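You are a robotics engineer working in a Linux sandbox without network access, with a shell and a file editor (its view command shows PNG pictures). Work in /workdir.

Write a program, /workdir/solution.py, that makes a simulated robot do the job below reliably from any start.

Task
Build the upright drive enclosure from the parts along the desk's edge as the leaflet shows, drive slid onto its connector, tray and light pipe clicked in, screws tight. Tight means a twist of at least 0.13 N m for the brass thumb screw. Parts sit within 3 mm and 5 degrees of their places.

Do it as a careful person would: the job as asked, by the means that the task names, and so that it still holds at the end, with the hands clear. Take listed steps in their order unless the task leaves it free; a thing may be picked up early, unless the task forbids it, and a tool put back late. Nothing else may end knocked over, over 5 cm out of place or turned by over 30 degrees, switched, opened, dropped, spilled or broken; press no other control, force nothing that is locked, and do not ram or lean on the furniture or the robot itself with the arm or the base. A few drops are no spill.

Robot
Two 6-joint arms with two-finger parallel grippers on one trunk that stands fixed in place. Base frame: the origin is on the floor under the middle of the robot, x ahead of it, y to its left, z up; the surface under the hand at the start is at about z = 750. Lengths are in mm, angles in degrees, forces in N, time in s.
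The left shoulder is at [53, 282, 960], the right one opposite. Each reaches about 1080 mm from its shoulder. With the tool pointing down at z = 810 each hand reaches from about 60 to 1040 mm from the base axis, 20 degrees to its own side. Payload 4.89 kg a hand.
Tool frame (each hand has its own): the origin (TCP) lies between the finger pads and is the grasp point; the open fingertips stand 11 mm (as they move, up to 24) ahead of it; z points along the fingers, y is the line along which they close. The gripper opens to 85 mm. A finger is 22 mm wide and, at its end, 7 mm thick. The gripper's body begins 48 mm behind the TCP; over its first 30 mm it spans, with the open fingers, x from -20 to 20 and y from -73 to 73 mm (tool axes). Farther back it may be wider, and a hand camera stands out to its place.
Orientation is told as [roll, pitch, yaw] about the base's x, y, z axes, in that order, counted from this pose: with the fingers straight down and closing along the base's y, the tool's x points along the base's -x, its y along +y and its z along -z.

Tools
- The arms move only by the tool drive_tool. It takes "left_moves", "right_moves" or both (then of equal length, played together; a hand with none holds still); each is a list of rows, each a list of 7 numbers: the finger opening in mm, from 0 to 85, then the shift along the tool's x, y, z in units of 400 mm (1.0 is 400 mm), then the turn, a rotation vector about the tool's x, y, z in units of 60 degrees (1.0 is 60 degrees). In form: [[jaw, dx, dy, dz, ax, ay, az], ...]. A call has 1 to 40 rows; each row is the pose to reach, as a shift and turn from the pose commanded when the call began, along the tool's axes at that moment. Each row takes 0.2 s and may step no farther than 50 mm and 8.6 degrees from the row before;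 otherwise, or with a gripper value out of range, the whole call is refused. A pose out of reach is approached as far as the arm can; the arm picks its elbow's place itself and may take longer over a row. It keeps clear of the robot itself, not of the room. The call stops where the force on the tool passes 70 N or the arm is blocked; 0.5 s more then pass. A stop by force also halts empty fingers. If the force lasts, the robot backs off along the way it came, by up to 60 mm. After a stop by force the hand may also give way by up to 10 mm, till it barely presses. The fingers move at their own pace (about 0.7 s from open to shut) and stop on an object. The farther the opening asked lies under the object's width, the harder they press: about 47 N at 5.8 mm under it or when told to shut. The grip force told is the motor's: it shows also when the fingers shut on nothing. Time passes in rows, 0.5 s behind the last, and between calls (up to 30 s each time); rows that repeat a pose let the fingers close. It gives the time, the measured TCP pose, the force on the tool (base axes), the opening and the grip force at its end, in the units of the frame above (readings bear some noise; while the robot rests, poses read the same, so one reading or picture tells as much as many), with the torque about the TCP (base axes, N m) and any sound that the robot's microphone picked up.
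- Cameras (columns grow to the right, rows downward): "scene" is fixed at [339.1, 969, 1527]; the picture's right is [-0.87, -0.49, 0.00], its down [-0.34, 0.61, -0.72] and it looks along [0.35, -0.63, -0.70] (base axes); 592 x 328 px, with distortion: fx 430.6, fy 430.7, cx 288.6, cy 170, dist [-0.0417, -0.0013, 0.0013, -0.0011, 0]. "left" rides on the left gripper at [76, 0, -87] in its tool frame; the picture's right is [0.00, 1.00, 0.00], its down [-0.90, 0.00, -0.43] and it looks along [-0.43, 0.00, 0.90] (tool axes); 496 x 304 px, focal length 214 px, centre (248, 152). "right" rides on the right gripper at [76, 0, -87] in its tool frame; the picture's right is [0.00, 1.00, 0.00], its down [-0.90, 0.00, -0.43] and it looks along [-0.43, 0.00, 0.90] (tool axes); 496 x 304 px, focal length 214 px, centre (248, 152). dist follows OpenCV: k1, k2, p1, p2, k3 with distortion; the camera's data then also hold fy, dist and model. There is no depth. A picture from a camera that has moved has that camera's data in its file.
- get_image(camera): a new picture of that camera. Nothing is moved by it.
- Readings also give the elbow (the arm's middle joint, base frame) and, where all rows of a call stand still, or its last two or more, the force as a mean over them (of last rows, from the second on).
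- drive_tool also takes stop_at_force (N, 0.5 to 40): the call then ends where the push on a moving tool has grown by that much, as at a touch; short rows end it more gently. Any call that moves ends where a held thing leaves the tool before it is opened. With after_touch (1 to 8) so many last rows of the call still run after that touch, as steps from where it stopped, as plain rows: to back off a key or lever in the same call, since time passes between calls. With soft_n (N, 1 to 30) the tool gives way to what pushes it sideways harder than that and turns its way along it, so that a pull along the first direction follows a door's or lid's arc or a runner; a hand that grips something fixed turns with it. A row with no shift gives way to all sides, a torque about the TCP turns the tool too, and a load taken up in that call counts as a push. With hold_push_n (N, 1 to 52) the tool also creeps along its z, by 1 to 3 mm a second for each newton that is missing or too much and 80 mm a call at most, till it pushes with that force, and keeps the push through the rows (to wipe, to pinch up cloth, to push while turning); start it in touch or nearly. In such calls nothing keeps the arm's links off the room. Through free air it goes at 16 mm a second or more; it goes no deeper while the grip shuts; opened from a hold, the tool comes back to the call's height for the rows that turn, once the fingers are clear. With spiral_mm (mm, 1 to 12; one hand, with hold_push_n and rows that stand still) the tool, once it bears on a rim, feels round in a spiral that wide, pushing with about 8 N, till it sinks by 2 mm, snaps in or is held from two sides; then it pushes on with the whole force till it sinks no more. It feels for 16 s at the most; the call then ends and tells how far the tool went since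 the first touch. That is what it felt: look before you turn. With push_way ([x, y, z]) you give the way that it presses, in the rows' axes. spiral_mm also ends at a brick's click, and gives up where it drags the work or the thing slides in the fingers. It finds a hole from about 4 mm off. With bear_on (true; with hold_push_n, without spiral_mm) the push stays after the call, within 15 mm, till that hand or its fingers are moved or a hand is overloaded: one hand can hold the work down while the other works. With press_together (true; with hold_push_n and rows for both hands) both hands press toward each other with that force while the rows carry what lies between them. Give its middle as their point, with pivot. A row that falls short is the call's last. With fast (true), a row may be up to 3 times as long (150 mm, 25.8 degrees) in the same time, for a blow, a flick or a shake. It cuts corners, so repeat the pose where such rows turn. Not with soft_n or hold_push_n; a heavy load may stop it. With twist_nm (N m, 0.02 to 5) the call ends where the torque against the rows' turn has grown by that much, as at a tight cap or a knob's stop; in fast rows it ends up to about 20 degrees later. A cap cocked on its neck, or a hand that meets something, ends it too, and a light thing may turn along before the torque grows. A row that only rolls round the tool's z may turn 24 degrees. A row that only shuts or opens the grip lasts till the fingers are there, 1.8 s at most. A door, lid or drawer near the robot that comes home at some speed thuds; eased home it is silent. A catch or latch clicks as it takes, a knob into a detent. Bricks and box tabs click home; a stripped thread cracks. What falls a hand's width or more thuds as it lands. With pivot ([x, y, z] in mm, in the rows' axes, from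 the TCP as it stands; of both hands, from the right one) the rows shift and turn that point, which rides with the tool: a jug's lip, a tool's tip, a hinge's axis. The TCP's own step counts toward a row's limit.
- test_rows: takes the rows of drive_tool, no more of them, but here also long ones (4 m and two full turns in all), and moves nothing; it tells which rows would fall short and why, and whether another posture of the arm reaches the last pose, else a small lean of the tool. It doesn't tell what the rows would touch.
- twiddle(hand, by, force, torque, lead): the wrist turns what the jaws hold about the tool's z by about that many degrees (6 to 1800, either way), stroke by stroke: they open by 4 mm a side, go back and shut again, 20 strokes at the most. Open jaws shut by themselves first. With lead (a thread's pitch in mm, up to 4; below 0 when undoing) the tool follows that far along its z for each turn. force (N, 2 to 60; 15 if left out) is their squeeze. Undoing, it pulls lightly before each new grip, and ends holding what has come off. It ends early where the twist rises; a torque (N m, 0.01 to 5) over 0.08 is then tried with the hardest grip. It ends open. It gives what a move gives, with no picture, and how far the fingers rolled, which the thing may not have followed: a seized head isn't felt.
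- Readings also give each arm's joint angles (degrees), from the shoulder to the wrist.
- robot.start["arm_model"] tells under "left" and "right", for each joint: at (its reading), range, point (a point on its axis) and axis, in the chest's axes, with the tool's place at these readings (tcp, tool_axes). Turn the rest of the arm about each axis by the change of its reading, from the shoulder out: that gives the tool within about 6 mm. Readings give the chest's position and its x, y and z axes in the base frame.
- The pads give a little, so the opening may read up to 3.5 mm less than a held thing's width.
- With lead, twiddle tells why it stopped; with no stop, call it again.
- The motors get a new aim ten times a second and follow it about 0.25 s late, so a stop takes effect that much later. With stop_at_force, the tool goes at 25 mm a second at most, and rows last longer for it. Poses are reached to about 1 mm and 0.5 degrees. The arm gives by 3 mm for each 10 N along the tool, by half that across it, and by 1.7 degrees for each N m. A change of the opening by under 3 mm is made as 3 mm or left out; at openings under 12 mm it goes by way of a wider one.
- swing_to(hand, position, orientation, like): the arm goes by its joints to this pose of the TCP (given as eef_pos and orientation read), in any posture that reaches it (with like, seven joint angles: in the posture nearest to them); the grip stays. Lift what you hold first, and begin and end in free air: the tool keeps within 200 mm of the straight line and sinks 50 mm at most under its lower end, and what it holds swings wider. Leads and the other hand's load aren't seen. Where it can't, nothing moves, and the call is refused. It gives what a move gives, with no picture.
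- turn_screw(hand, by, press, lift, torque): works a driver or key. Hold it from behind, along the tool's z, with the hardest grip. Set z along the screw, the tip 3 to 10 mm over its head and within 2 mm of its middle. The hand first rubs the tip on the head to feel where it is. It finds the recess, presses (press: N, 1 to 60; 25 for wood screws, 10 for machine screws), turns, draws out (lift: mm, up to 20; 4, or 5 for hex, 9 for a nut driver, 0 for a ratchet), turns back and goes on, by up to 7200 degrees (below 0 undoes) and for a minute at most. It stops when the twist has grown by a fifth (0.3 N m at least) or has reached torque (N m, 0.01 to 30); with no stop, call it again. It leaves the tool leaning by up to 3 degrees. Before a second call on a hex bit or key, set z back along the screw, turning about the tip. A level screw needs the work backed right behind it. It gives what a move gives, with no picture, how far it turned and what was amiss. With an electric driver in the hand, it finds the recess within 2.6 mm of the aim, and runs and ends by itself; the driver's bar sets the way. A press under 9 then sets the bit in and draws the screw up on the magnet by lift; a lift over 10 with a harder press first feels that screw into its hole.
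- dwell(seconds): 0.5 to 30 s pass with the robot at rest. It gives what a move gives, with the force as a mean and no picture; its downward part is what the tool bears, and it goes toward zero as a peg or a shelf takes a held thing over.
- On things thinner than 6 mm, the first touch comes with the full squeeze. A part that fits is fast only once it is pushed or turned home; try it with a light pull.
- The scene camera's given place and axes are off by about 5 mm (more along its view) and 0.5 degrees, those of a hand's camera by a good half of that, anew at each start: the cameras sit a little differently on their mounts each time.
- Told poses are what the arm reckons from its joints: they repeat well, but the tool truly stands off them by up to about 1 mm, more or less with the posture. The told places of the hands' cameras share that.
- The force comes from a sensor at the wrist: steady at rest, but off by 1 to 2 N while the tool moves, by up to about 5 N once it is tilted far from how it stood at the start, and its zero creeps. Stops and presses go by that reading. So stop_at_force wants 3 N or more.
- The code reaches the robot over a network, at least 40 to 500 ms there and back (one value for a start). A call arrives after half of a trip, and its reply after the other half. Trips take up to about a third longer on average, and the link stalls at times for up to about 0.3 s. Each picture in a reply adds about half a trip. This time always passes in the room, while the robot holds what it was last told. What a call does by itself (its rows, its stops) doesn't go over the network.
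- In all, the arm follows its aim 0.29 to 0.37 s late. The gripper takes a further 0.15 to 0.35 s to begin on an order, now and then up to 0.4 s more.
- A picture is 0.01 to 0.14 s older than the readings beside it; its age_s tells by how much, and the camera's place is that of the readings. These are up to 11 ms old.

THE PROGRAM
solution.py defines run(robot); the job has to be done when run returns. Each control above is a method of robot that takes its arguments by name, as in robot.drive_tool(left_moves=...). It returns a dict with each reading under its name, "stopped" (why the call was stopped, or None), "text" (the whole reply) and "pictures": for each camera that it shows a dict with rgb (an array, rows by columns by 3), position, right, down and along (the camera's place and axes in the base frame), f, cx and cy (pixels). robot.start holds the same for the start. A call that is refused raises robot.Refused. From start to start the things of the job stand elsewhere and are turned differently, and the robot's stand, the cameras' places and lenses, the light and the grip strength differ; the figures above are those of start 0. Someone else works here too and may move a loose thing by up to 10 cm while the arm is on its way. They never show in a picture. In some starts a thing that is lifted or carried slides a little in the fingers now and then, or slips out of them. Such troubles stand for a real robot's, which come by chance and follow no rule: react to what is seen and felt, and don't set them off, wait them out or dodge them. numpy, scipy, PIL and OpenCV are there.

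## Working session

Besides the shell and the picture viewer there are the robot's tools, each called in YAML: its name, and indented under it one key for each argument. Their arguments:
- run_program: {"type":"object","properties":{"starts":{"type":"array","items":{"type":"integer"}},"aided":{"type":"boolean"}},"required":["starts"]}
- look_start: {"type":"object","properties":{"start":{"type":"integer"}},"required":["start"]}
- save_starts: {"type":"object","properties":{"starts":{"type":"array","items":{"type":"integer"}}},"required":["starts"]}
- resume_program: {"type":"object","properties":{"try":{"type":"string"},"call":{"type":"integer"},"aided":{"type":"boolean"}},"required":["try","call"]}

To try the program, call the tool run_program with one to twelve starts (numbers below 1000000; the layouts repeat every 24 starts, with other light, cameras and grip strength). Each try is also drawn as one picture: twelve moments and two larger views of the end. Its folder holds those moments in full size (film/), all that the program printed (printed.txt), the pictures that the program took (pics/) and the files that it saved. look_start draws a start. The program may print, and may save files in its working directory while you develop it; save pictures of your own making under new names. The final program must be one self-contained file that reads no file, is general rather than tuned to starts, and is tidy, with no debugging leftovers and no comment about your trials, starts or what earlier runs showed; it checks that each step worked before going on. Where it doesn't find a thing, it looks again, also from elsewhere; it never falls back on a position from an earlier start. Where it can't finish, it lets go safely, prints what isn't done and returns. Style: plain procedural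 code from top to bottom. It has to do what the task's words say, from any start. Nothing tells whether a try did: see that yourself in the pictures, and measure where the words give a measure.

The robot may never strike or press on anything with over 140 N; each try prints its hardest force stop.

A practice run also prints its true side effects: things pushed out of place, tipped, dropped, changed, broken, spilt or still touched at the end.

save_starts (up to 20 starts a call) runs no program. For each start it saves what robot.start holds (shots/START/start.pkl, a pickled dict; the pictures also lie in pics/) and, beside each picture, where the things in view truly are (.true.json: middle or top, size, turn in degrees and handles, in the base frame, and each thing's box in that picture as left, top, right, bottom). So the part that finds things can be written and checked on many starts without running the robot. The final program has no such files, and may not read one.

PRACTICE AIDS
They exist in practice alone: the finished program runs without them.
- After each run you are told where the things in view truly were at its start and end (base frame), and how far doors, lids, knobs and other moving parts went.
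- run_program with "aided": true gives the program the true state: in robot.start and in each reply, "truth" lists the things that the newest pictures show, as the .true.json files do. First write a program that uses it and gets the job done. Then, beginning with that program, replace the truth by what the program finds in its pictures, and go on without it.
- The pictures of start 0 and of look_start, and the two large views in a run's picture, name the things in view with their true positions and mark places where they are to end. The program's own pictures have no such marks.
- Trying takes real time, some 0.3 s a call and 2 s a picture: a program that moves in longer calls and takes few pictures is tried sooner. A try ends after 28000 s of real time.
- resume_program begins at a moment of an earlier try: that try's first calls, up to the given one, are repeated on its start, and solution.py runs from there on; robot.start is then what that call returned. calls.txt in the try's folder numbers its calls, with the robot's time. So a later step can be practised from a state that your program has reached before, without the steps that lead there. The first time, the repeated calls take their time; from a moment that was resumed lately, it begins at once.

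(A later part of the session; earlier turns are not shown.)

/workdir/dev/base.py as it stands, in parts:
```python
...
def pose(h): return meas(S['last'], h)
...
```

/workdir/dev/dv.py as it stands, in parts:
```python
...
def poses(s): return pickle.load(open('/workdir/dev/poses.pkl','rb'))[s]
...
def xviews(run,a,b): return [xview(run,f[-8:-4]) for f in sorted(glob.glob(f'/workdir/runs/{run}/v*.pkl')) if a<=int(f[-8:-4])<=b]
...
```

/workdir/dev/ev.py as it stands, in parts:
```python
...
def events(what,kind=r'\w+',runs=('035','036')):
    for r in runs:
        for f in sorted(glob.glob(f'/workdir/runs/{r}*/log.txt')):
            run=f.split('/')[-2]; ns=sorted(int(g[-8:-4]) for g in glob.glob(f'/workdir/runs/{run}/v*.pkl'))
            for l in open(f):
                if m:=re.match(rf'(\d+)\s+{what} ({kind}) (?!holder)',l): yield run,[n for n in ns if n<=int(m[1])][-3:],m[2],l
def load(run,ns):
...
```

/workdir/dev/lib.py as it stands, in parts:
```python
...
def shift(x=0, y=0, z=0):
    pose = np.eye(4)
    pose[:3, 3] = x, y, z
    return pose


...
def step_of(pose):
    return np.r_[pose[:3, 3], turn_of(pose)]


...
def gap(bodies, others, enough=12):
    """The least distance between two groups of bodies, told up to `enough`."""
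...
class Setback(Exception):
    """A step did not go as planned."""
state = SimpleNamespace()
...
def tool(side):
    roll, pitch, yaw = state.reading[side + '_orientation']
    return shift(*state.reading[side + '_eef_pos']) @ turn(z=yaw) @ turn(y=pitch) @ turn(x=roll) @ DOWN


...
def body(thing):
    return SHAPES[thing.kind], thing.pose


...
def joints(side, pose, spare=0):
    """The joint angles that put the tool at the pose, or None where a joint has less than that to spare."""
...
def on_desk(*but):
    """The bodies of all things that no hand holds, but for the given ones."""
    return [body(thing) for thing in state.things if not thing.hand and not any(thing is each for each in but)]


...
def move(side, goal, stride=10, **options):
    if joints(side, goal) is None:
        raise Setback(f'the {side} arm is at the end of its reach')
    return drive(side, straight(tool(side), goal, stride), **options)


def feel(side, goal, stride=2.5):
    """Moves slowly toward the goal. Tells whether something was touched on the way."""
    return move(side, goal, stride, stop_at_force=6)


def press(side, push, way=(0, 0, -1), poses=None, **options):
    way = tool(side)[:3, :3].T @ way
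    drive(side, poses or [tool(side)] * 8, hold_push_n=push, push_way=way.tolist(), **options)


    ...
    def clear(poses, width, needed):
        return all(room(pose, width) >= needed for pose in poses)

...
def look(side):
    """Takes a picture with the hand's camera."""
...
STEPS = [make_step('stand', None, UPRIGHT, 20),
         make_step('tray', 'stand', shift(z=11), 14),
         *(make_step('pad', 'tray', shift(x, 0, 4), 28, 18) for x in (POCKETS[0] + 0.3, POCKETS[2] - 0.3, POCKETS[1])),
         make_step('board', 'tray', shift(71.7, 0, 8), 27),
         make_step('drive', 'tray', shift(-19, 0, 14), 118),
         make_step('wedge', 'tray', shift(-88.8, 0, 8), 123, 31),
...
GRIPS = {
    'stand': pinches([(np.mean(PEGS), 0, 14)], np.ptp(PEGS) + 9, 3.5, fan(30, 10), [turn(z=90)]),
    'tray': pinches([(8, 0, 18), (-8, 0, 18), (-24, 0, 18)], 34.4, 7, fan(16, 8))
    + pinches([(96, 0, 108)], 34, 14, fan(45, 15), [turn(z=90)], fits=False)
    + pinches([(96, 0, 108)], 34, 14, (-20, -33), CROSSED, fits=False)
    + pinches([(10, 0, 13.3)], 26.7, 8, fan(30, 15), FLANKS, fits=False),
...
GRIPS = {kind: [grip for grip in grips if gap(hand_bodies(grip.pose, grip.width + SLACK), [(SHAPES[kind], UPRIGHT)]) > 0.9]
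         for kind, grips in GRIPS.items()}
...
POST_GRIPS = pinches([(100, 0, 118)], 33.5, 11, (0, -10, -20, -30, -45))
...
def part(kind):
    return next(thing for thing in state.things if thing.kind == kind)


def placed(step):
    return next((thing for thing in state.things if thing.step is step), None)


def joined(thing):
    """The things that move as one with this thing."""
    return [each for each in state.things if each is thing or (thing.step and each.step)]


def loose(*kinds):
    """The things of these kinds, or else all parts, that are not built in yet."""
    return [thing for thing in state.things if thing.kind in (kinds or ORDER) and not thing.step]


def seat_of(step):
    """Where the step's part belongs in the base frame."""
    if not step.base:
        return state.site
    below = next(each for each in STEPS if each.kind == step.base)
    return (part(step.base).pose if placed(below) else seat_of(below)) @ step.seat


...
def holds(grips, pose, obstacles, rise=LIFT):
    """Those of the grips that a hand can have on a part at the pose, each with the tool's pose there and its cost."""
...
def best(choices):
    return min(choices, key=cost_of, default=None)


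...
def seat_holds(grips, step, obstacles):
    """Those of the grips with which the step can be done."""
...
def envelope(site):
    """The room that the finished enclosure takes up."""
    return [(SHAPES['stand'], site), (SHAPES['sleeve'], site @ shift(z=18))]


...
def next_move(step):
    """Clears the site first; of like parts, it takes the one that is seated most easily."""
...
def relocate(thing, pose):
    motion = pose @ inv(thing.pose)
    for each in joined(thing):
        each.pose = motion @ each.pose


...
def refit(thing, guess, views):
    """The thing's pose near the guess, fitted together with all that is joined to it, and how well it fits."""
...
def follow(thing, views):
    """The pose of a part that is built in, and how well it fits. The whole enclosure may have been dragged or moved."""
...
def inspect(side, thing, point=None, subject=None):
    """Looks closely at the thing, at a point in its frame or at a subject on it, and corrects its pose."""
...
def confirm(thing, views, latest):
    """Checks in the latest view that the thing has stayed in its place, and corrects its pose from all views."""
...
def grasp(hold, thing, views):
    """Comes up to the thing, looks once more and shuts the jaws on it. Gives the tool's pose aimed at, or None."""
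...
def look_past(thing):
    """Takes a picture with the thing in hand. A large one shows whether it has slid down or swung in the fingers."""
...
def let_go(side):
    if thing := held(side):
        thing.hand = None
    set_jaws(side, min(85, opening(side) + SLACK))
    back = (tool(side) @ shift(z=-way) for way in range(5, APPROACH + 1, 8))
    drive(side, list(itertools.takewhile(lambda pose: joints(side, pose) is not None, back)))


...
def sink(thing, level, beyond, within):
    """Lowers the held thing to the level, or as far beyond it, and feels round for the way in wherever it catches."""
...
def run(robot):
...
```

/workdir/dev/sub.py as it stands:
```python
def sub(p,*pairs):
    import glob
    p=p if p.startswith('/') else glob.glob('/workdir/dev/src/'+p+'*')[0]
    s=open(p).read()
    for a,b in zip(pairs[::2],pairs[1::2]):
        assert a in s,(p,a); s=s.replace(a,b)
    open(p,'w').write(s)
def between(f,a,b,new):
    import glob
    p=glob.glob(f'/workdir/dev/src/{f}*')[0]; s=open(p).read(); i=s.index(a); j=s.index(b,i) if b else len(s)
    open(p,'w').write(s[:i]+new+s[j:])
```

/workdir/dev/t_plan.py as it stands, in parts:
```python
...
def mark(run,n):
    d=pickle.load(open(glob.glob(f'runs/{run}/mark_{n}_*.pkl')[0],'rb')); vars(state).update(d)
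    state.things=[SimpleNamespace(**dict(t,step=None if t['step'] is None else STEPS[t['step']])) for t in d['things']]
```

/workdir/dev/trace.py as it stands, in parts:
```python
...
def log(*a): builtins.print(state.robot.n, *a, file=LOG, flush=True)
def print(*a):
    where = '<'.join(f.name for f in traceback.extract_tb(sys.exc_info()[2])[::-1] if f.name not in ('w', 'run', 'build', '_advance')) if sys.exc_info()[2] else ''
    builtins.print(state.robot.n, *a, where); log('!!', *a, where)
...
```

```bash
cd /workdir; W=165 dev/lg 045_start72 355 393 | grep -v 'inspect>travel\|settle' | sed 's/fit_in>//; s/>g / /' | tail -26
```

```text
357 track tray 0.56 moved [-0.5 0.5 0.7 -0.2 0.1 0.1] (730.0 -3.1 760.2 yaw -79.9 up [-0.1 -0.1]) TRUE-mid [-0.1 0.1 -0.2] yaw -80 tilt 0
362 track board 0.48 moved [ 1.8 -2.9 0.7 -0.9 -1. -0.8] (760.4 -332.9 754.5 yaw -90.4 up [ 0.3 -0.4]) TRUE-mid [ 1.2 2.9 -0.4] yaw 0 tilt 87
363 . pick_up>grasp>travel r 36 [761.5 -325.8 903.5] [0.4 0.4 89.5] F [-1.3 0.2 0.7] w 41.9
364 confirm board True [ 0.4 0.1 0. -0.1 0.2 0.1] 0.47 [ 0.9 1.2 -0.4 0.7 0.1 0.8] 0.55 [ 0.1 -0.1 0.1 -0.2 -0.2 0.1] 0.46
366 . pick_up>grasp>feel r 8 [761.1 -326.5 858.1] [0.4 0.4 89.5] F [-1.2 0.2 0.5] w 41.9
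367 . pick_up>grasp>set_jaws r 4 [761.2 -326.5 858.2] [0.5 0.4 89.5] F [-1.2 0.1 0.9] w 30.1
368 . <genexpr>>pick_up r 7 [760.7 -326.4 893.2] [0.4 0.4 89.5] F [-1.5 0.3 -0.5] w 30.1
369 . <genexpr>>travel r 40 [740.9 -63.4 1001.6] [0.2 -0.4 100.3] F [-1.1 0.7 0.4] w 30.1
370 . <genexpr>>travel r 8 [740.8 -63.4 905.1] [0.0 0.0 100.3] F [-1.2 0.3 0.3] w 30.1
371 inhand board [ 0.9 1.2 -0.4 0.7 0.1 0.8] 0.55 [ 0.1 -0.1 0.1 -0.2 -0.2 0.1] 0.46 moved [-0. 0. 0. -0. -0. -0.] TRUE-mid [-0.2 3.4 0.6] yaw 10 tilt 87
371 confirm tray True [-0.1 0.1 -0.1 -0.1 0. 0. ] 0.66 [-0.1 0.2 -0.3 -0.1 0. 0. ] 0.66 [-0. 0.1 0. 0. 0.1 0. ] 0.54
381 . sink>feel r 13 [741.5 -68.0 893.6] [0.2 -0.4 100.3] F [-1.2 0.9 1.8] w 30.1 stop 5: force
382 inhand board [-0.1 0.2 -0.3 -0.1 0. 0. ] 0.66 [-0. 0.1 0. 0. 0.1 0. ] 0.54 moved [ 0. 0. -0. 0. -0. 0.] TRUE-mid [0.4 2.7 0.1] yaw 10 tilt 87
383 . sink>press r 8 hold=10 spir=3 [741.3 -70.1 892.7] [-0.4 -0.7 98.8] F [0.8 5.4 6.2] w 30.1 the right tool went since the first touch: [-0.2 -1.9 -0.6]
384 . sink>press r 8 hold=1 [741.4 -70.0 893.0] [-0.1 -0.4 99.1] F [0.5 5.2 1.0] w 30.1
385 . sink>feel r 11 [741.1 -69.8 893.0] [-0.4 -0.5 99.1] F [-0.8 3.2 0.7] w 30.1 stop 4: force
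386 . sink>press r 8 hold=10 spir=3 [739.8 -70.6 892.6] [-0.8 -0.1 97.9] F [4.8 -0.1 8.4] w 30.1 the right tool went since the first touch: [-1.3 -0.4 -0.1]
387 . sink>press r 8 hold=1 [737.3 -69.5 893.9] [-0.3 -0.3 98.9] F [1.8 0.7 1.5] w 30.1
388 . sink>feel r 11 [738.2 -69.6 893.7] [-0.1 -0.3 98.9] F [0.2 0.9 1.4] w 30.1 stop 4: force
389 . sink>press r 8 hold=10 spir=3 [739.3 -72.3 892.8] [0.6 -1.0 98.9] F [1.9 3.4 7.2] w 30.1 the right tool went since the first touch: [1.1 -2.8 -0.8]
390 . sink>press r 8 hold=1 [737.8 -72.1 893.1] [1.0 -0.6 98.7] F [0.7 4.6 0.8] w 30.1
391 . sink>feel r 11 [737.9 -72.1 893.0] [1.0 -0.6 98.7] F [-0.9 1.3 1.1] w 30.1 stop 3: force
392 . sink>press r 8 hold=10 spir=3 [739.8 -72.0 892.7] [2.2 -0.2 98.3] F [-7.3 -0.4 8.6] w 30.1 the right tool went since the first touch: [1.8 0.2 -0.4]
393 . sink>press r 8 hold=1 [741.5 -72.2 894.2] [1.2 -0.2 98.3] F [-1.3 1.0 0.3] w 30.1
393 !! Setback: the board does not go in. sink<fit_in<advance<advance<<genexpr>
```

```bash
cd /workdir; cat > /tmp/a.py <<'E'
from ev import *
import collections
C=collections.defaultdict(list); out=[]
for f in sorted(g for r in ('039','040','044','045') for g in glob.glob(f'/workdir/runs/{r}*/log.txt')):
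    L=open(f).read().split('\n'); run=f.split('/')[-2]
    for i,l in enumerate(L):
        if (m:=re.match(r'(\d+)\s+confirm (\w+) (\w+)',l)) and 'inhand' in L[i-1]:
            C[m[2],L[i-1].split()[2]].append((max(map(float,re.findall(r'\] (\d\.\d\d)',l)[:2])),run[1:3]+'_'+run[9:]))
            if 'inhand board' in L[i-1]:
                n=0
                for k in L[i:i+40]:
                    if 'let_go' in k or '!!' in k: break
                    n+='spir' in k
                out.append('%d'%n+(re.sub(' +',' ',L[i-1].split('TRUE-mid')[1].split('yaw')[0]) if n else ''))
print(*out)
for k in C: print(k,len(C[k]),np.median([c[0] for c in C[k]]),sorted(C[k])[:4])
for n in 364,382:
    ns=[int(v.name) for v in xviews('045_start75',360,n)][-2:]; V=load('045_start75',ns); t=part('tray')
    if n==364: V[-1].hand.append(body(part('board')))
    print(n,[round(refit(t,t.pose@shift(x),V)[1],2) for x in range(-10,50,5)], follow(t,V)[0][:3,3])
E
dev/py /tmp/a.py
```

```text
1 [-0.9 1.7 0.8]  1 [ 0.6 -0.8 -1. ]  0 1 [-0.6 -0.3 -3.1]  0 4 [ 0.1 0.4 -3.5]  0 4 [0.2 4.5 1.1]  0 0 0 1 [-0.1 -0.3 0.1]  0 0 0 0 0 0 0 1 [0.4 0.1 0.5]  0 0 0 0 0 0 0 0 1 [-0.6 0.7 -0.2]  4 [-0.2 3.4 0.6]  0 1 [0.9 0.1 0.9]  0 0 1 [-0.1 -0.2 0.5]  0 0 0 0 0 1 [ 0.1 -0.7 2.8]  0
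('stand', 'tray') 50 0.78 [(0.69, '40_47'), (0.72, '40_31'), (0.74, '39_24'), (0.74, '40_26')]
('tray', 'pad') 136 0.55 [(0.43, '39_2'), (0.43, '44_51'), (0.44, '44_56'), (0.44, '45_80')]
('tray', 'board') 42 0.71 [(0.3, '45_75'), (0.6, '45_72'), (0.62, '39_6'), (0.63, '39_23')]
('tray', 'drive') 37 0.71 [(0.46, '45_73'), (0.46, '45_82'), (0.49, '44_51'), (0.53, '44_65')]
('tray', 'wedge') 37 0.74 [(0.52, '44_51'), (0.55, '44_68'), (0.56, '40_47'), (0.6, '40_34')]
('drive', 'rail') 35 0.67 [(0.55, '39_6'), (0.6, '39_15'), (0.6, '45_81'), (0.64, '40_35')]
('tray', 'sleeve') 35 0.68 [(0.56, '40_34'), (0.56, '44_51'), (0.59, '39_1'), (0.59, '39_15')]
('sleeve', 'screw') 67 0.68 [(0.58, '39_6'), (0.58, '44_51'), (0.58, '45_81'), (0.6, '40_35')]
('sleeve', 'pipe') 30 0.725 [(0.59, '39_1'), (0.63, '45_80'), (0.64, '44_51'), (0.65, '40_47')]Traceback (most recent call last):
  File "/tmp/a.py", line 20, in <module>
    print(n,[round(refit(t,t.pose@shift(x),V)[1],2) for x in range(-10,50,5)], follow(t,V)[0][:3,3])
                   ~~~~~^^^^^^^^^^^^^^^^^^^^^
  File "/workdir/dev/dv.py", line 67, in refit
    mo,m=fit([(SHAPES[k],P)],V,shift(*carry(P,SHAPES[k].middle)),sp,screens); return mo@P,m
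               ~~~~~~^^^
TypeError: unhashable type: 'types.SimpleNamespace'
```

```bash
cd /workdir; dev/lg 045_start72 860 1010 'MOVE|!!|track pipe|fit_in>travel' | cut -c1-165; echo; dev/lg 045_start82 800 1130 'MOVE|!!|track screw' | cut -c1-165 | head -40
```

```text
868 track pipe 0.66 moved [ -0.4 -6.2 -0.6 -0. 0.3 -180. ] (894.2 -1.4 756.1 yaw -89.3 up [-90. 0.]) TRUE-mid [-0.2 0.4 -0.1] yaw 0 tilt 90
875 . <genexpr>>fit_in>travel r 30 [835.5 -85.3 892.9] [28.4 -9.2 -34.1] F [-1.2 3.2 -1.3] w 0.0 stop 15: the held thing left the tool
875 !! Setback: something has slipped from the right hand. drive<travel<fit_in<advance<advance<<genexpr>
916 track pipe 0.57 moved [ 45.8 54.6 -4.7 57.8 124.3 -38.9] (782.3 -108.2 756.0 yaw 98.5 up [-90. -0.]) TRUE-mid [0.3 0.1 1. ] yaw -169 tilt 90
920 track pipe 0.56 moved [-0.2 -0.2 -0.1 -0.1 -0. 0. ] (782.5 -108.2 756.2 yaw 103.8 up [-90. 0.]) TRUE-mid [0.1 0.2 0.8] yaw -169 tilt 90
920 !! Setback: the pipe offers no hold. plan_sweep<any_plan<next_move<advance<advance<<genexpr>
959 track pipe 0.58 moved [-0.1 0.2 -0.1 -0.1 -0. 0. ] (782.3 -108.4 756.3 yaw 107.1 up [-90. 0.]) TRUE-mid [0.3 0.3 0.7] yaw -169 tilt 90
959 !! Setback: the pipe offers no hold. plan_sweep<any_plan<next_move<advance<advance<<genexpr>
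999 track pipe 0.40 moved [-0. 0. 0. 0. 0. -0.] (751.6 291.0 771.8 yaw 156.4 up [-90. 0.]) TRUE-mid [ 33.3 -401.7 -14.8] yaw -169 tilt 90
999 MOVE pipe : pipe (751.6 291.0 771.8 yaw 156.4 up [-90. 0.]) left z [-0.9 0. 0.4] at [21.5 0. 0.2] -> (888.0 -2.0 756.5 yaw -90.0 up [-90. 0.])
1003 track pipe 0.43 moved [-128.9 -55.3 18.3 -103.7 0. 0. ] (747.1 232.9 900.7 yaw 174.9 up [-90. 0.]) TRUE-mid [ 36.2 -340.9 -143.7] yaw -169 tilt 90
1007 track pipe 0.30 moved [-0. -0. -0. 0. -0. -0.] (747.1 232.9 900.7 yaw 174.9 up [-90. 0.]) TRUE-mid [ 36.2 -340.9 -143.7] yaw -169 tilt 90
1007 !! Setback: the pipe is not where it was. track<track<inspect<pick_up<advance<advance<<genexpr>
1008 !! Not fitted: pipe. 

825 MOVE screw : screw (856.0 -220.0 761.0 yaw 0.0 up [0. 0.]) right z [-0.1 0.2 -1. ] at [-11.8 28.9 5.8] -> (868.0 -252.9 761.0 yaw 0.0 up [0. 0.])
833 track screw 0.72 moved [-0.2 0. -1. -0. 0. -0. ] (855.8 -220.0 760.0 yaw -0.0 up [-0. -0.]) TRUE-mid [ 0.2 -0. 1.5] yaw -9 tilt 0
846 track screw 0.50 moved [ 14.4 28.1 -1. 49. 80. -49. ] (882.2 -224.7 759.0 yaw -60.3 up [-90. 0.]) TRUE-mid [1.5 0.2 1. ] yaw -153 tilt 90
851 track screw 0.50 moved [-0.5 0.3 0. -3.3 0. -0. ] (882.6 -224.6 759.5 yaw -64.5 up [-90. -0.]) TRUE-mid [1.2 0. 0.5] yaw -153 tilt 90
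851 MOVE screw : screw (882.6 -224.6 759.5 yaw -64.5 up [-90. -0.]) right z [ 0.2 0.1 -1. ] at [22.5 23.3 9.3] -> (860.1 -251.4 759.5 yaw -64.5 up [-90. -0.])
855 track screw 0.47 moved [ 0.4 0.1 -0.6 -0.1 -0. -0. ] (882.4 -224.1 759.1 yaw -62.3 up [-90. -0.]) TRUE-mid [ 1.4 -0.5 0.9] yaw -153 tilt 90
868 track screw 0.52 moved [ -0.6 15.4 -10.9 0.4 0. -0. ] (867.3 -233.4 759.7 yaw 134.9 up [-90. -0.]) TRUE-mid [-0.5 -1.2 0.3] yaw 30 tilt 90
872 track screw 0.50 moved [ 0.3 -0.5 0.2 0.6 0. 0. ] (867.0 -233.8 759.5 yaw 119.9 up [-90. -0.]) TRUE-mid [-0.2 -0.8 0.5] yaw 30 tilt 90
872 MOVE screw : screw (867.0 -233.8 759.5 yaw 119.9 up [-90. -0.]) right z [ 0.1 -0.2 -1. ] at [ 11. -26.8 9.3] -> (860.8 -216.9 759.5 yaw 119.9 up [-90. -0.])
876 track screw 0.53 moved [ 0.8 -1.4 -0.2 -1.1 -0. 0. ] (865.6 -234.3 758.6 yaw -59.1 up [-90. 0.]) TRUE-mid [ 1.1 -0.3 1.4] yaw 30 tilt 90
888 track screw 0.55 moved [-23.6 -33.9 107.7 -68.9 -69.5 68.9] (885.3 -327.8 782.3 yaw 30.0 up [ 0. -0.]) TRUE-mid [-18.3 93.8 -22.8] yaw 30 tilt 90
892 track screw 0.56 moved [ 31.6 91.1 -23.7 71.7 67.7 -71.7] (867.1 -233.1 758.6 yaw -68.4 up [-90. -0.]) TRUE-mid [-0.3 -0.4 1.4] yaw 30 tilt 90
897 track screw 0.55 moved [ 0.4 -1.1 -0.4 -6.6 0. 0. ] (865.9 -233.3 758.2 yaw -62.1 up [-90. -0.]) TRUE-mid [ 0.8 -0.3 1.8] yaw 30 tilt 90
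897 MOVE screw : screw (865.9 -233.3 758.2 yaw -62.1 up [-90. -0.]) right z [ 0.1 0.2 -1. ] at [12.5 31. 9.3] -> (859.7 -250.2 758.2 yaw -62.1 up [-90. -0.])
901 track screw 0.47 moved [-0.7 -0.2 -0.2 -3. 0. 0. ] (865.6 -233.2 758.9 yaw -70.8 up [-90. -0.]) TRUE-mid [ 1.1 -0.4 1.1] yaw 30 tilt 90
917 track screw 0.51 moved [-0.2 13.6 -7.8 8.2 -0. 0. ] (865.2 -235.8 759.1 yaw -60.6 up [-90. 0.]) TRUE-mid [ 0.6 -0.8 0.9] yaw 29 tilt 90
922 track screw 0.53 moved [ 0.5 -0.7 0.2 -2.5 -0. 0. ] (864.7 -236.4 758.5 yaw -56.2 up [-90. 0.]) TRUE-mid [ 1.1 -0.2 1.5] yaw 29 tilt 90
922 MOVE screw : screw (864.7 -236.4 758.5 yaw -56.2 up [-90. 0.]) right z [ 0.1 0.2 -1. ] at [ 3.3 36.5 9.3] -> (864.7 -254.4 758.5 yaw -56.2 up [-90. 0.])
927 track screw 0.50 moved [ 0.4 0. -0. 0.7 0. 0. ] (864.7 -236.3 758.1 yaw 86.6 up [-90. 0.]) TRUE-mid [ 1.1 -0.3 1.9] yaw 29 tilt 90
944 track screw 0.49 moved [ -0. 8.5 -14.7 -0.5 -0. -0. ] (864.7 -237.4 758.2 yaw -59.7 up [-90. -0.]) TRUE-mid [ 1. -0.1 1.8] yaw 28 tilt 90
948 track screw 0.48 moved [ 0.1 -0.1 0. 0.1 -0. -0. ] (864.7 -237.5 758.1 yaw -59.8 up [-90. -0.]) TRUE-mid [ 1.1 -0.1 1.9] yaw 28 tilt 90
948 MOVE screw : screw (864.7 -237.5 758.1 yaw -59.8 up [-90. -0.]) right z [ 0.1 0.2 -1. ] at [12.7 31.6 9.3] -> (858.5 -254.4 758.1 yaw -59.8 up [-90. -0.])
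953 track screw 0.54 moved [-1.1 -0. 0.1 -3.3 0. -0. ] (864.7 -237.6 759.2 yaw -64.9 up [-90. -0.]) TRUE-mid [1. 0. 0.8] yaw 28 tilt 90
968 track screw 0.53 moved [-0. 0. -0. -0. -0. -0.] (858.4 -254.9 759.2 yaw -64.9 up [-90. -0.]) TRUE-mid [ 5.3 14.3 0.8] yaw 26 tilt 90
968 !! Setback: the screw is not where it was. track<track<inspect<sweep<advance<advance<<genexpr>
1006 track screw 0.48 moved [-0.2 -0.8 0.1 8.2 -0. -0. ] (862.8 -241.1 758.8 yaw -61.1 up [-90. 0.]) TRUE-mid [0.9 0.5 1.2] yaw 26 tilt 90
1006 MOVE screw : screw (862.8 -241.1 758.8 yaw -61.1 up [-90. 0.]) right z [ 0. -0. -1.] at [ 5.2 29.3 7.7] -> (856.7 -275.5 758.8 yaw -61.1 up [-90. 0.])
1010 track screw 0.54 moved [-0.4 0.9 -0.4 0.4 -0. -0. ] (863.4 -240.3 759.2 yaw -63.0 up [-90. -0.]) TRUE-mid [ 0.4 -0.3 0.8] yaw 26 tilt 90
1027 track screw 0.56 moved [ 0.5 3.3 -6.4 -1.8 0. 0. ] (857.4 -267.4 758.7 yaw -58.5 up [-90. 0.]) TRUE-mid [ 0.3 -0.1 1.3] yaw 25 tilt 90
1027 MOVE screw : screw (857.4 -267.4 758.7 yaw -58.5 up [-90. 0.]) right z [ 0.1 0.2 -1. ] at [ 8.4 34.8 9.3] -> (854.3 -285.2 758.7 yaw -58.5 up [-90. 0.])
1031 track screw 0.55 moved [ 0.6 0.3 0.3 0. -0. -0. ] (857.8 -267.5 758.1 yaw -60.4 up [-90. 0.]) TRUE-mid [-0.1 -0.1 1.9] yaw 25 tilt 90
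1041 track screw 0.57 moved [ -1. 9.1 -12.8 3.2 0. -0. ] (856.6 -269.3 759.1 yaw 86.9 up [-90. 0.]) TRUE-mid [ 1.2 -0.3 0.9] yaw 25 tilt 90
1045 track screw 0.54 moved [ 0.5 0.5 -0.3 0.1 -0. 0. ] (856.8 -268.8 758.6 yaw -59.2 up [-90. 0.]) TRUE-mid [ 0.9 -0.7 1.4] yaw 25 tilt 90
1045 MOVE screw : screw (856.8 -268.8 758.6 yaw -59.2 up [-90. 0.]) right z [-0. 0. -1.] at [ 0. 31.2 7.7] -> (856.8 -408.8 758.6 yaw -59.2 up [-90. 0.])
1049 track screw 0.54 moved [-0.1 -0.2 0.1 0.1 -0. -0. ] (856.8 -269.0 758.7 yaw -62.8 up [-90. 0.]) TRUE-mid [ 1. -0.5 1.3] yaw 25 tilt 90
1059 track screw 0.53 moved [ 0. 0. -0. 0. -0. 0.] (857.4 -408.9 758.7 yaw -62.8 up [-90. 0.]) TRUE-mid [1.4 9.4 1.3] yaw 52 tilt 90
1059 !! Setback: the screw is not where it was. track<track<inspect<sweep<advance<advance<<genexpr>
1097 track screw 0.60 moved [-0.1 0.6 0.1 8.3 -0. -0. ] (858.0 -399.0 759.0 yaw -46.9 up [-90. -0.]) TRUE-mid [ 0.6 -0.6 1. ] yaw 52 tilt 90
1097 MOVE screw : screw (858.0 -399.0 759.0 yaw -46.9 up [-90. -0.]) right z [ 0.1 0.2 -1. ] at [16.1 27.9 9.3] -> (788.0 -520.3 759.0 yaw -46.9 up [-90. -0.])
1101 track screw 0.51 moved [ 0.5 0.2 0.4 -0.1 -0. 0. ] (858.5 -399.1 758.5 yaw -43.0 up [-90. -0.]) TRUE-mid [ 0.2 -0.6 1.5] yaw 52 tilt 90
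```

```bash
cd /workdir; dev/lg 045_start82 0 830 'SITE|REHE|track (tray|sleeve)|MOVE|!!' | cut -c1-150 | sed 's/moved \[[^]]*\]//; s/ up \[[^]]*\]//g; s/TRUE.*//; s/ z \[.*\] / /' | awk '!/track/ || NR%3==0'; cat > /tmp/a.py <<'E'
from t_plan import *
mark('045_start82',1097); st=STEPS[state.finished]; t=loose('screw')[0]; print(seat_of(st)[:3,3])
for state.spare in 6,3,0: print([(h.side,joints(h.side,h.at).round(),joints(h.side,h.at@shift(z=-45)).round()) for h in seat_holds(GRIPS['screw'],st,on_desk(t))])
state.spare=6; print(len(list(holds(GRIPS['screw'],t.pose,on_desk(t)))))
for z in 0,20,45: print(joints('right',seat_of(st)@GRIPS['screw'][0].pose@shift(z=-z),-99))
E
dev/py /tmp/a.py
```

```text
33 REHEARSE (820.0 16.0 750.0 yaw -70.0) 181.96378380608812
33 REHEARSE (814.0 16.0 750.0 yaw -80.0) 188.53846263733763
33 REHEARSE (818.0 0.0 750.0 yaw -80.0) 178.95722148735803
33 SITE (818.0 0.0 750.0 yaw -80.0)
33 MOVE stand : stand (871.6 -5.3 749.5 yaw 38.6) right 
61 MOVE tray : tray (805.5 -279.9 769.1 yaw 91.5) right -> (780.0 -567.0 770.7 yaw 180.0
92 MOVE tray : tray (780.0 -567.0 770.7 yaw 180.0) right -> (856.0 -312.0 750.0 yaw 90.0 up [0. 0
97 track tray 0.63  (779.9 -566.8 769.0 yaw -179.9) 
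117 MOVE tray : tray (856.0 -312.0 750.0 yaw 90.0) right 
126 MOVE tray : tray (856.0 -312.0 750.0 yaw 90.0) left -> (672.0 372.0 750.0 yaw 90.0)
133 track tray 0.64  (860.1 -312.2 751.2 yaw 90.1) 
152 MOVE tray : tray (672.0 372.0 750.0 yaw 90.0) left 
185 MOVE pad : pad (678.6 14.1 749.5 yaw 38.3) left 
225 MOVE pad : screw (874.3 -127.9 769.8 yaw -0.8) right -> (856.0 -220.0 761.0 yaw 0.0)
249 MOVE pad : pad (860.3 -124.2 749.0 yaw 37.2) right -> (684.0 -4.0 750.0 yaw 0.0)
272 MOVE pad : pad (684.0 -4.0 750.0 yaw 0.0) left 
280 track tray 0.47  (880.7 23.9 760.6 yaw -81.6) 
330 MOVE pad : sleeve (893.3 221.4 751.5 yaw 15.3) right -> (796.0 -504.0 750.0 yaw 60.0 up [0. 0.
338 track sleeve 0.81  (892.5 222.1 750.1 yaw 15.1) 
362 MOVE pad : pad (845.1 135.8 749.4 yaw 75.1) left -> (688.0 -104.0 750.0 yaw 60.0)
376 !! Setback: something has slipped from the left hand. drive<move<pick_up<advance<advance<<genexpr>
427 !! Setback: the pad offers no hold. plan_sweep<any_plan<next_move<advance<advance<<genexpr>
469 MOVE pad : pad (871.1 147.4 750.0 yaw -103.0) left -> (684.0 -4.0 750.0 yaw 0.0)
488 MOVE pad : pad (684.0 -4.0 750.0 yaw -0.0) left 
494 track tray 0.57  (886.1 17.3 760.5 yaw -85.7) 
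543 MOVE board : board (746.4 -350.1 752.9 yaw -91.0) right 
551 track tray 0.61  (886.0 17.7 758.8 yaw -85.7) 
584 MOVE drive : drive (685.5 149.5 754.2 yaw -100.2) left 
591 track tray 0.54  (887.7 15.2 760.8 yaw -86.5) 
655 MOVE wedge : wedge (746.9 -301.4 752.5 yaw 88.8) left 
663 track tray 0.60  (888.2 12.2 760.5 yaw -86.7) 
694 MOVE rail : rail (671.0 -211.8 752.3 yaw 98.8) left 
735 MOVE sleeve : sleeve (796.0 -504.0 750.0 yaw 60.0) right 
782 track tray 0.80  (887.8 12.2 759.2 yaw -86.6) 
782 MOVE screw : screw (745.3 34.5 760.6 yaw -0.2) left 
825 MOVE screw : screw (856.0 -220.0 761.0 yaw 0.0) right -> (868.0 -252.9 761.0 yaw 0.0)
[894.92 -91.76 887.94]
[]
[]
[]
6
[12.87 69.17 14.24 83.5  89.99 98.84]
[12.87 71.59  6.35 78.03 89.99 98.84]
[12.87 72.96  0.   73.05 89.99 98.84]
```

```bash
cd /workdir; cat > /tmp/e.py <<'E'
import sys; sys.path.insert(0,'/workdir/dev')
from sub import sub, between
sub('50','''        drop = next(drop for drop in itertools.count(0, 10) if not clear(shift(z=-drop - 22) @ pose))
''','''        drops = itertools.count(pose[2, 3] % 10 - 10, 10)
        drop = next(drop for drop in drops if not clear(shift(z=-drop - 25) @ pose))
''','''    way = poses[:1]
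''','''    way = [poses[0]] * 2
''','norm(step_of(inv(way[-1]) @ pose)) > 15','norm(step_of(inv(way[-2]) @ pose)) > 3','return way + poses[-1:]','return way[1:] + poses[-1:]')
sub('60','''def site_cost(starts):''','''def workable():
    """Whether the arms reach far enough for all steps that are left."""
    return all(any(seat_holds(GRIPS[step.kind], step, [])) for step in reversed(STEPS) if not placed(step))


def site_cost(starts):''','''    if (gap(envelope(state.site), on_desk(*loose())) < 4
            or not all(any(seat_holds(GRIPS[step.kind], step, [])) for step in reversed(STEPS))):
''','''    if gap(envelope(state.site), on_desk(*loose())) < 4 or not workable():
''')
sub('70','if match < 0.25 or norm(','if match < (0.36 if thing.step and held_any else 0.25) or norm(')
sub('70','(0.36 if thing.step and held_any else 0.25)','least','def confirm(thing, views, latest):','def confirm(thing, views, latest, least):')
sub('80','confirm(thing, views, look(side))','confirm(thing, views, look(side), 0.25)','views, look_past(thing)):','views, look_past(thing), 0.36):',
"'drive': 7, 'sleeve': 11}","'drive': 7, 'wedge': 25, 'sleeve': 11}",
'''def unseat(''','''def slide_back():
    """Slides the enclosure over the desk, back to its site."""
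    thing, grips = (part('sleeve'), GRIPS['sleeve']) if part('sleeve').step else (part('tray'), POST_GRIPS)
    way = state.site @ inv(part('stand').pose)
    hold = best(holds(holds(grips, way @ thing.pose, on_desk(*joined(thing)), 0), thing.pose, on_desk(thing), 0))
    if not hold or grasp(hold, thing, inspect(hold.side, thing)) is None:
        raise Setback('the enclosure cannot be brought back within reach')
    start = tool(hold.side)
    move(hold.side, way @ start, 3, stop_at_force=25)
    relocate(thing, tool(hold.side) @ inv(start) @ thing.pose)
    let_go(hold.side)
    inspect(hold.side, thing)


def unseat(''',
'''    state.spare = 6
    thing, hold = next_move(step)
''','''    state.spare = 6
    if step.base and norm(step_of(inv(state.site) @ part('stand').pose)) > 6:
        if step.base == 'stand':
            raise Setback('the stand has been moved')
        if not workable():
            return slide_back()
    thing, hold = next_move(step)
''',
'''        views = inspect(hold.side, part(step.base), step.seat[:3, 3])
        hold = best(seat_holds([hold], step, on_desk(thing)))
''','''        before, views = seat_of(step), inspect(hold.side, part(step.base), step.seat[:3, 3])
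        hold = norm(seat_of(step) - before) < 10 and best(seat_holds([hold], step, on_desk(thing)))
''')
between('80','def sink(','def sink_pins','''def sink(thing, level, beyond, within):
    """Lowers the held thing to the level, or as far beyond it, and feels round for the way in wherever it catches.

    The board is too long to be steered well by that, so it is also tried nearer and nearer to the post behind its slot.
    """
    side = thing.hand
    for attempt in range(7 if thing.kind == 'board' else 4):
        feel(side, shift(z=level - beyond - thing.pose[2, 3]) @ tool(side))
        if thing.pose[2, 3] > level + within and not attempt:
            look_past(thing)
        if thing.pose[2, 3] > level + within and thing.kind == 'board' and attempt in (1, 2, 4):
            for way in (0, 0, 5), 1.8 * part('tray').pose[:3, 0]:
                move(side, shift(*way) @ tool(side))
        elif thing.pose[2, 3] > level + within:
            press(side, 10, spiral_mm=3)
            press(side, 1)
        if thing.pose[2, 3] < level + within:
            return
    raise Setback(f'the {thing.kind} does not go in')


''')
E
dev/py /tmp/e.py; dev/py dev/t_route.py 045_start75,040_start26 '.' | awk '{print $1,$2,$3,$4,$7,$9,$11}' | paste - - - 
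```

```text
75 33 stand 0 24 40 12.0	75 64 tray -60 43 49 12.0	75 87 tray 0 53 68 12.0
75 119 pad 0 32 81 6.2	75 177 pad 60 34 68 6.0	75 207 pad 130 44 79 9.3
75 263 sleeve 0 45 106 1.3	75 281 pad 0 28 82 11.3	75 336 board 130 56 73 -1.7
75 434 board 0 23 113 0.7	488 the board offers   	527 the board offers   
26 33 rail 60 43 48 12.0	26 53 stand 0 24 44 12.0	26 83 tray 0 36 43 12.0
26 107 tray -60 60 49 9.5	26 142 sleeve -60 26 35 12.0	26 166 pad 130 49 63 9.5
26 228 pad 0 51 55 11.3	26 300 pad 0 44 64 11.3	26 365 pad -60 42 83 11.3
26 433 pad 0 41 65 11.3	26 516 pad 0 29 40 12.0	26 546 pad 0 32 39 12.0
26 565 pad 0 26 66 11.3	26 618 board -60 54 98 0.8	26 656 drive 0 65 83 12.0
26 717 wedge -60 46 74 11.0	26 763 rail 0 58 85 12.0	26 797 sleeve 0 34 80 12.0
26 826 screw -60 38 78 11.0	26 864 screw -60 33 85 11.8	26 913 pipe 0 13 44 12.0
26 939 pipe -60 39 111 11.0		
```

```bash
cd /workdir; W=175 dev/lg 045_start83 100 130 | grep -v 'inspect>travel\|settle' | sed 's/fit_in>//; s/>g / /' | tail -22; grep -n "70 N\|force on the tool pass\|stopped.*force\b.*N" runs/045_start83/log.txt | cut -c1-250 | head
```

```text
110 . pick_up>grasp>set_jaws r 4 [930.8 -133.9 785.9] [-0.1 7.7 -103.4] F [-1.1 0.4 0.3] w 35.0
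111 . <genexpr>>pick_up r 7 [930.8 -134.3 820.6] [-0.1 7.7 -103.4] F [-0.5 0.6 -1.8] w 35.0
112 . <genexpr>>travel r 40 [724.3 143.0 897.3] [0.6 8.0 -90.2] F [-0.8 0.5 -0.9] w 35.0
113 . <genexpr>>travel r 7 [727.7 143.6 846.0] [2.2 17.3 -88.5] F [-5.6 -11.1 42.1] w 34.6
114 inhand tray [ 0.4 -0. 5.4 -0. -0.5 0. ] 0.26 [ 0.4 0. 1.9 -0. 1.6 -0. ] 0.23 moved [ 0. 0. 0. 0. -0. 0.] TRUE-mid [ 0.4 -11.6 -0.1] yaw -88 tilt 24
114 confirm stand True [ 0.3 -0. -0.2 -0. -0. -0.2] 0.76 [ 0.3 -0.1 -0.4 0. 0. -0.2] 0.77 [ 0.1 -0. -0.1 0. -0. -0. ] 0.62
116 . sink>feel r 25 [735.7 140.9 851.8] [3.1 15.0 -86.9] F [-1.2 -0.9 1.6] w 35.0 stops so far: 1 the hardest at 73 N stop 3: force
117 inhand tray [ 0.5 -0. 6.4 -0. -1.3 0. ] 0.42 [ 0.8 0. 1.7 -0. 3.8 -0. ] 0.39 moved [ 0. 0. 0. -0. -0. -0.] TRUE-mid [ 0. -10.9 0.3] yaw -86 tilt 21
118 . sink>press r 8 hold=10 spir=3 [734.7 140.2 834.3] [3.0 23.5 -86.8] F [-1.4 -0.6 1.4] w 35.0 the right tool went since the first touch: [-0.3 -0.6 -18.1] stops so 
119 . sink>press r 8 hold=1 [734.6 141.0 834.9] [3.1 23.4 -86.8] F [-1.4 1.9 -0.4] w 35.0 stops so far: 1 the hardest at 73 N
120 . sink>feel r 20 [734.9 140.5 834.5] [3.1 23.6 -86.8] F [-1.4 1.5 0.8] w 35.0 stops so far: 1 the hardest at 73 N stop 4: force
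121 . sink>press r 8 hold=10 spir=3 [734.7 131.8 831.1] [3.1 23.0 -83.0] F [-0.5 2.8 7.7] w 34.6 the right tool went since the first touch: [-0.2 -8.7 -3.5] stops so fa
122 . sink>press r 8 hold=1 [733.2 131.5 831.9] [3.1 23.1 -82.8] F [-1.7 1.7 -0.7] w 34.6 stops so far: 1 the hardest at 73 N
123 . sink>feel r 18 [733.4 131.4 831.0] [3.0 23.1 -82.8] F [-1.5 1.7 -0.1] w 34.6 stops so far: 1 the hardest at 73 N stop 2: force
124 . sink>press r 8 hold=10 spir=3 [734.6 130.0 825.0] [2.6 21.9 -83.9] F [-1.3 2.1 -0.6] w 34.6 the right tool went since the first touch: [1.2 -1.2 -6.0] stops so fa
125 . sink>press r 8 hold=1 [734.7 130.1 824.9] [2.6 21.8 -83.9] F [-1.4 2.2 0.3] w 34.6 stops so far: 1 the hardest at 73 N
126 . sink>feel r 15 [734.8 130.2 824.5] [2.5 21.6 -84.0] F [-1.4 0.6 1.1] w 34.6 stops so far: 1 the hardest at 73 N stop 4: force
127 . sink>press r 8 hold=10 spir=3 [732.0 131.7 808.7] [1.3 13.2 -84.7] F [-0.3 0.4 0.6] w 34.6 the right tool went since the first touch: [-2.7 1.2 -15.4] stops so fa
128 . sink>press r 8 hold=1 [731.9 131.9 808.8] [1.2 13.2 -84.8] F [-0.3 0.6 -0.1] w 34.6 stops so far: 1 the hardest at 73 N
128 !! Setback: the tray does not go in. sink<fit_in<advance<advance<<genexpr>
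129 . _run_code>free_hands>set_jaws r 4 [731.9 131.9 808.8] [1.2 13.2 -84.8] F [-0.4 0.5 -0.1] w 34.6 stops so far: 1 the hardest at 73 N
130 . free_hands>put_down>travel r 40 [883.6 -231.7 826.1] [1.3 9.3 -88.0] F [-0.3 1.0 -1.4] w 34.6 stops so far: 1 the hardest at 73 N
103:115   . fit_in>line_up>settle r 8 [734.2, 141.7, 851.6] [3.0, 14.9, -87.0] F [-1.6, -2.8, 5.1] w 35.0 stops so far: 1, the hardest at 73 N stopped in row 8 (right hand): the force on the tool passed its limit at 73 N (the readings are from after 
```

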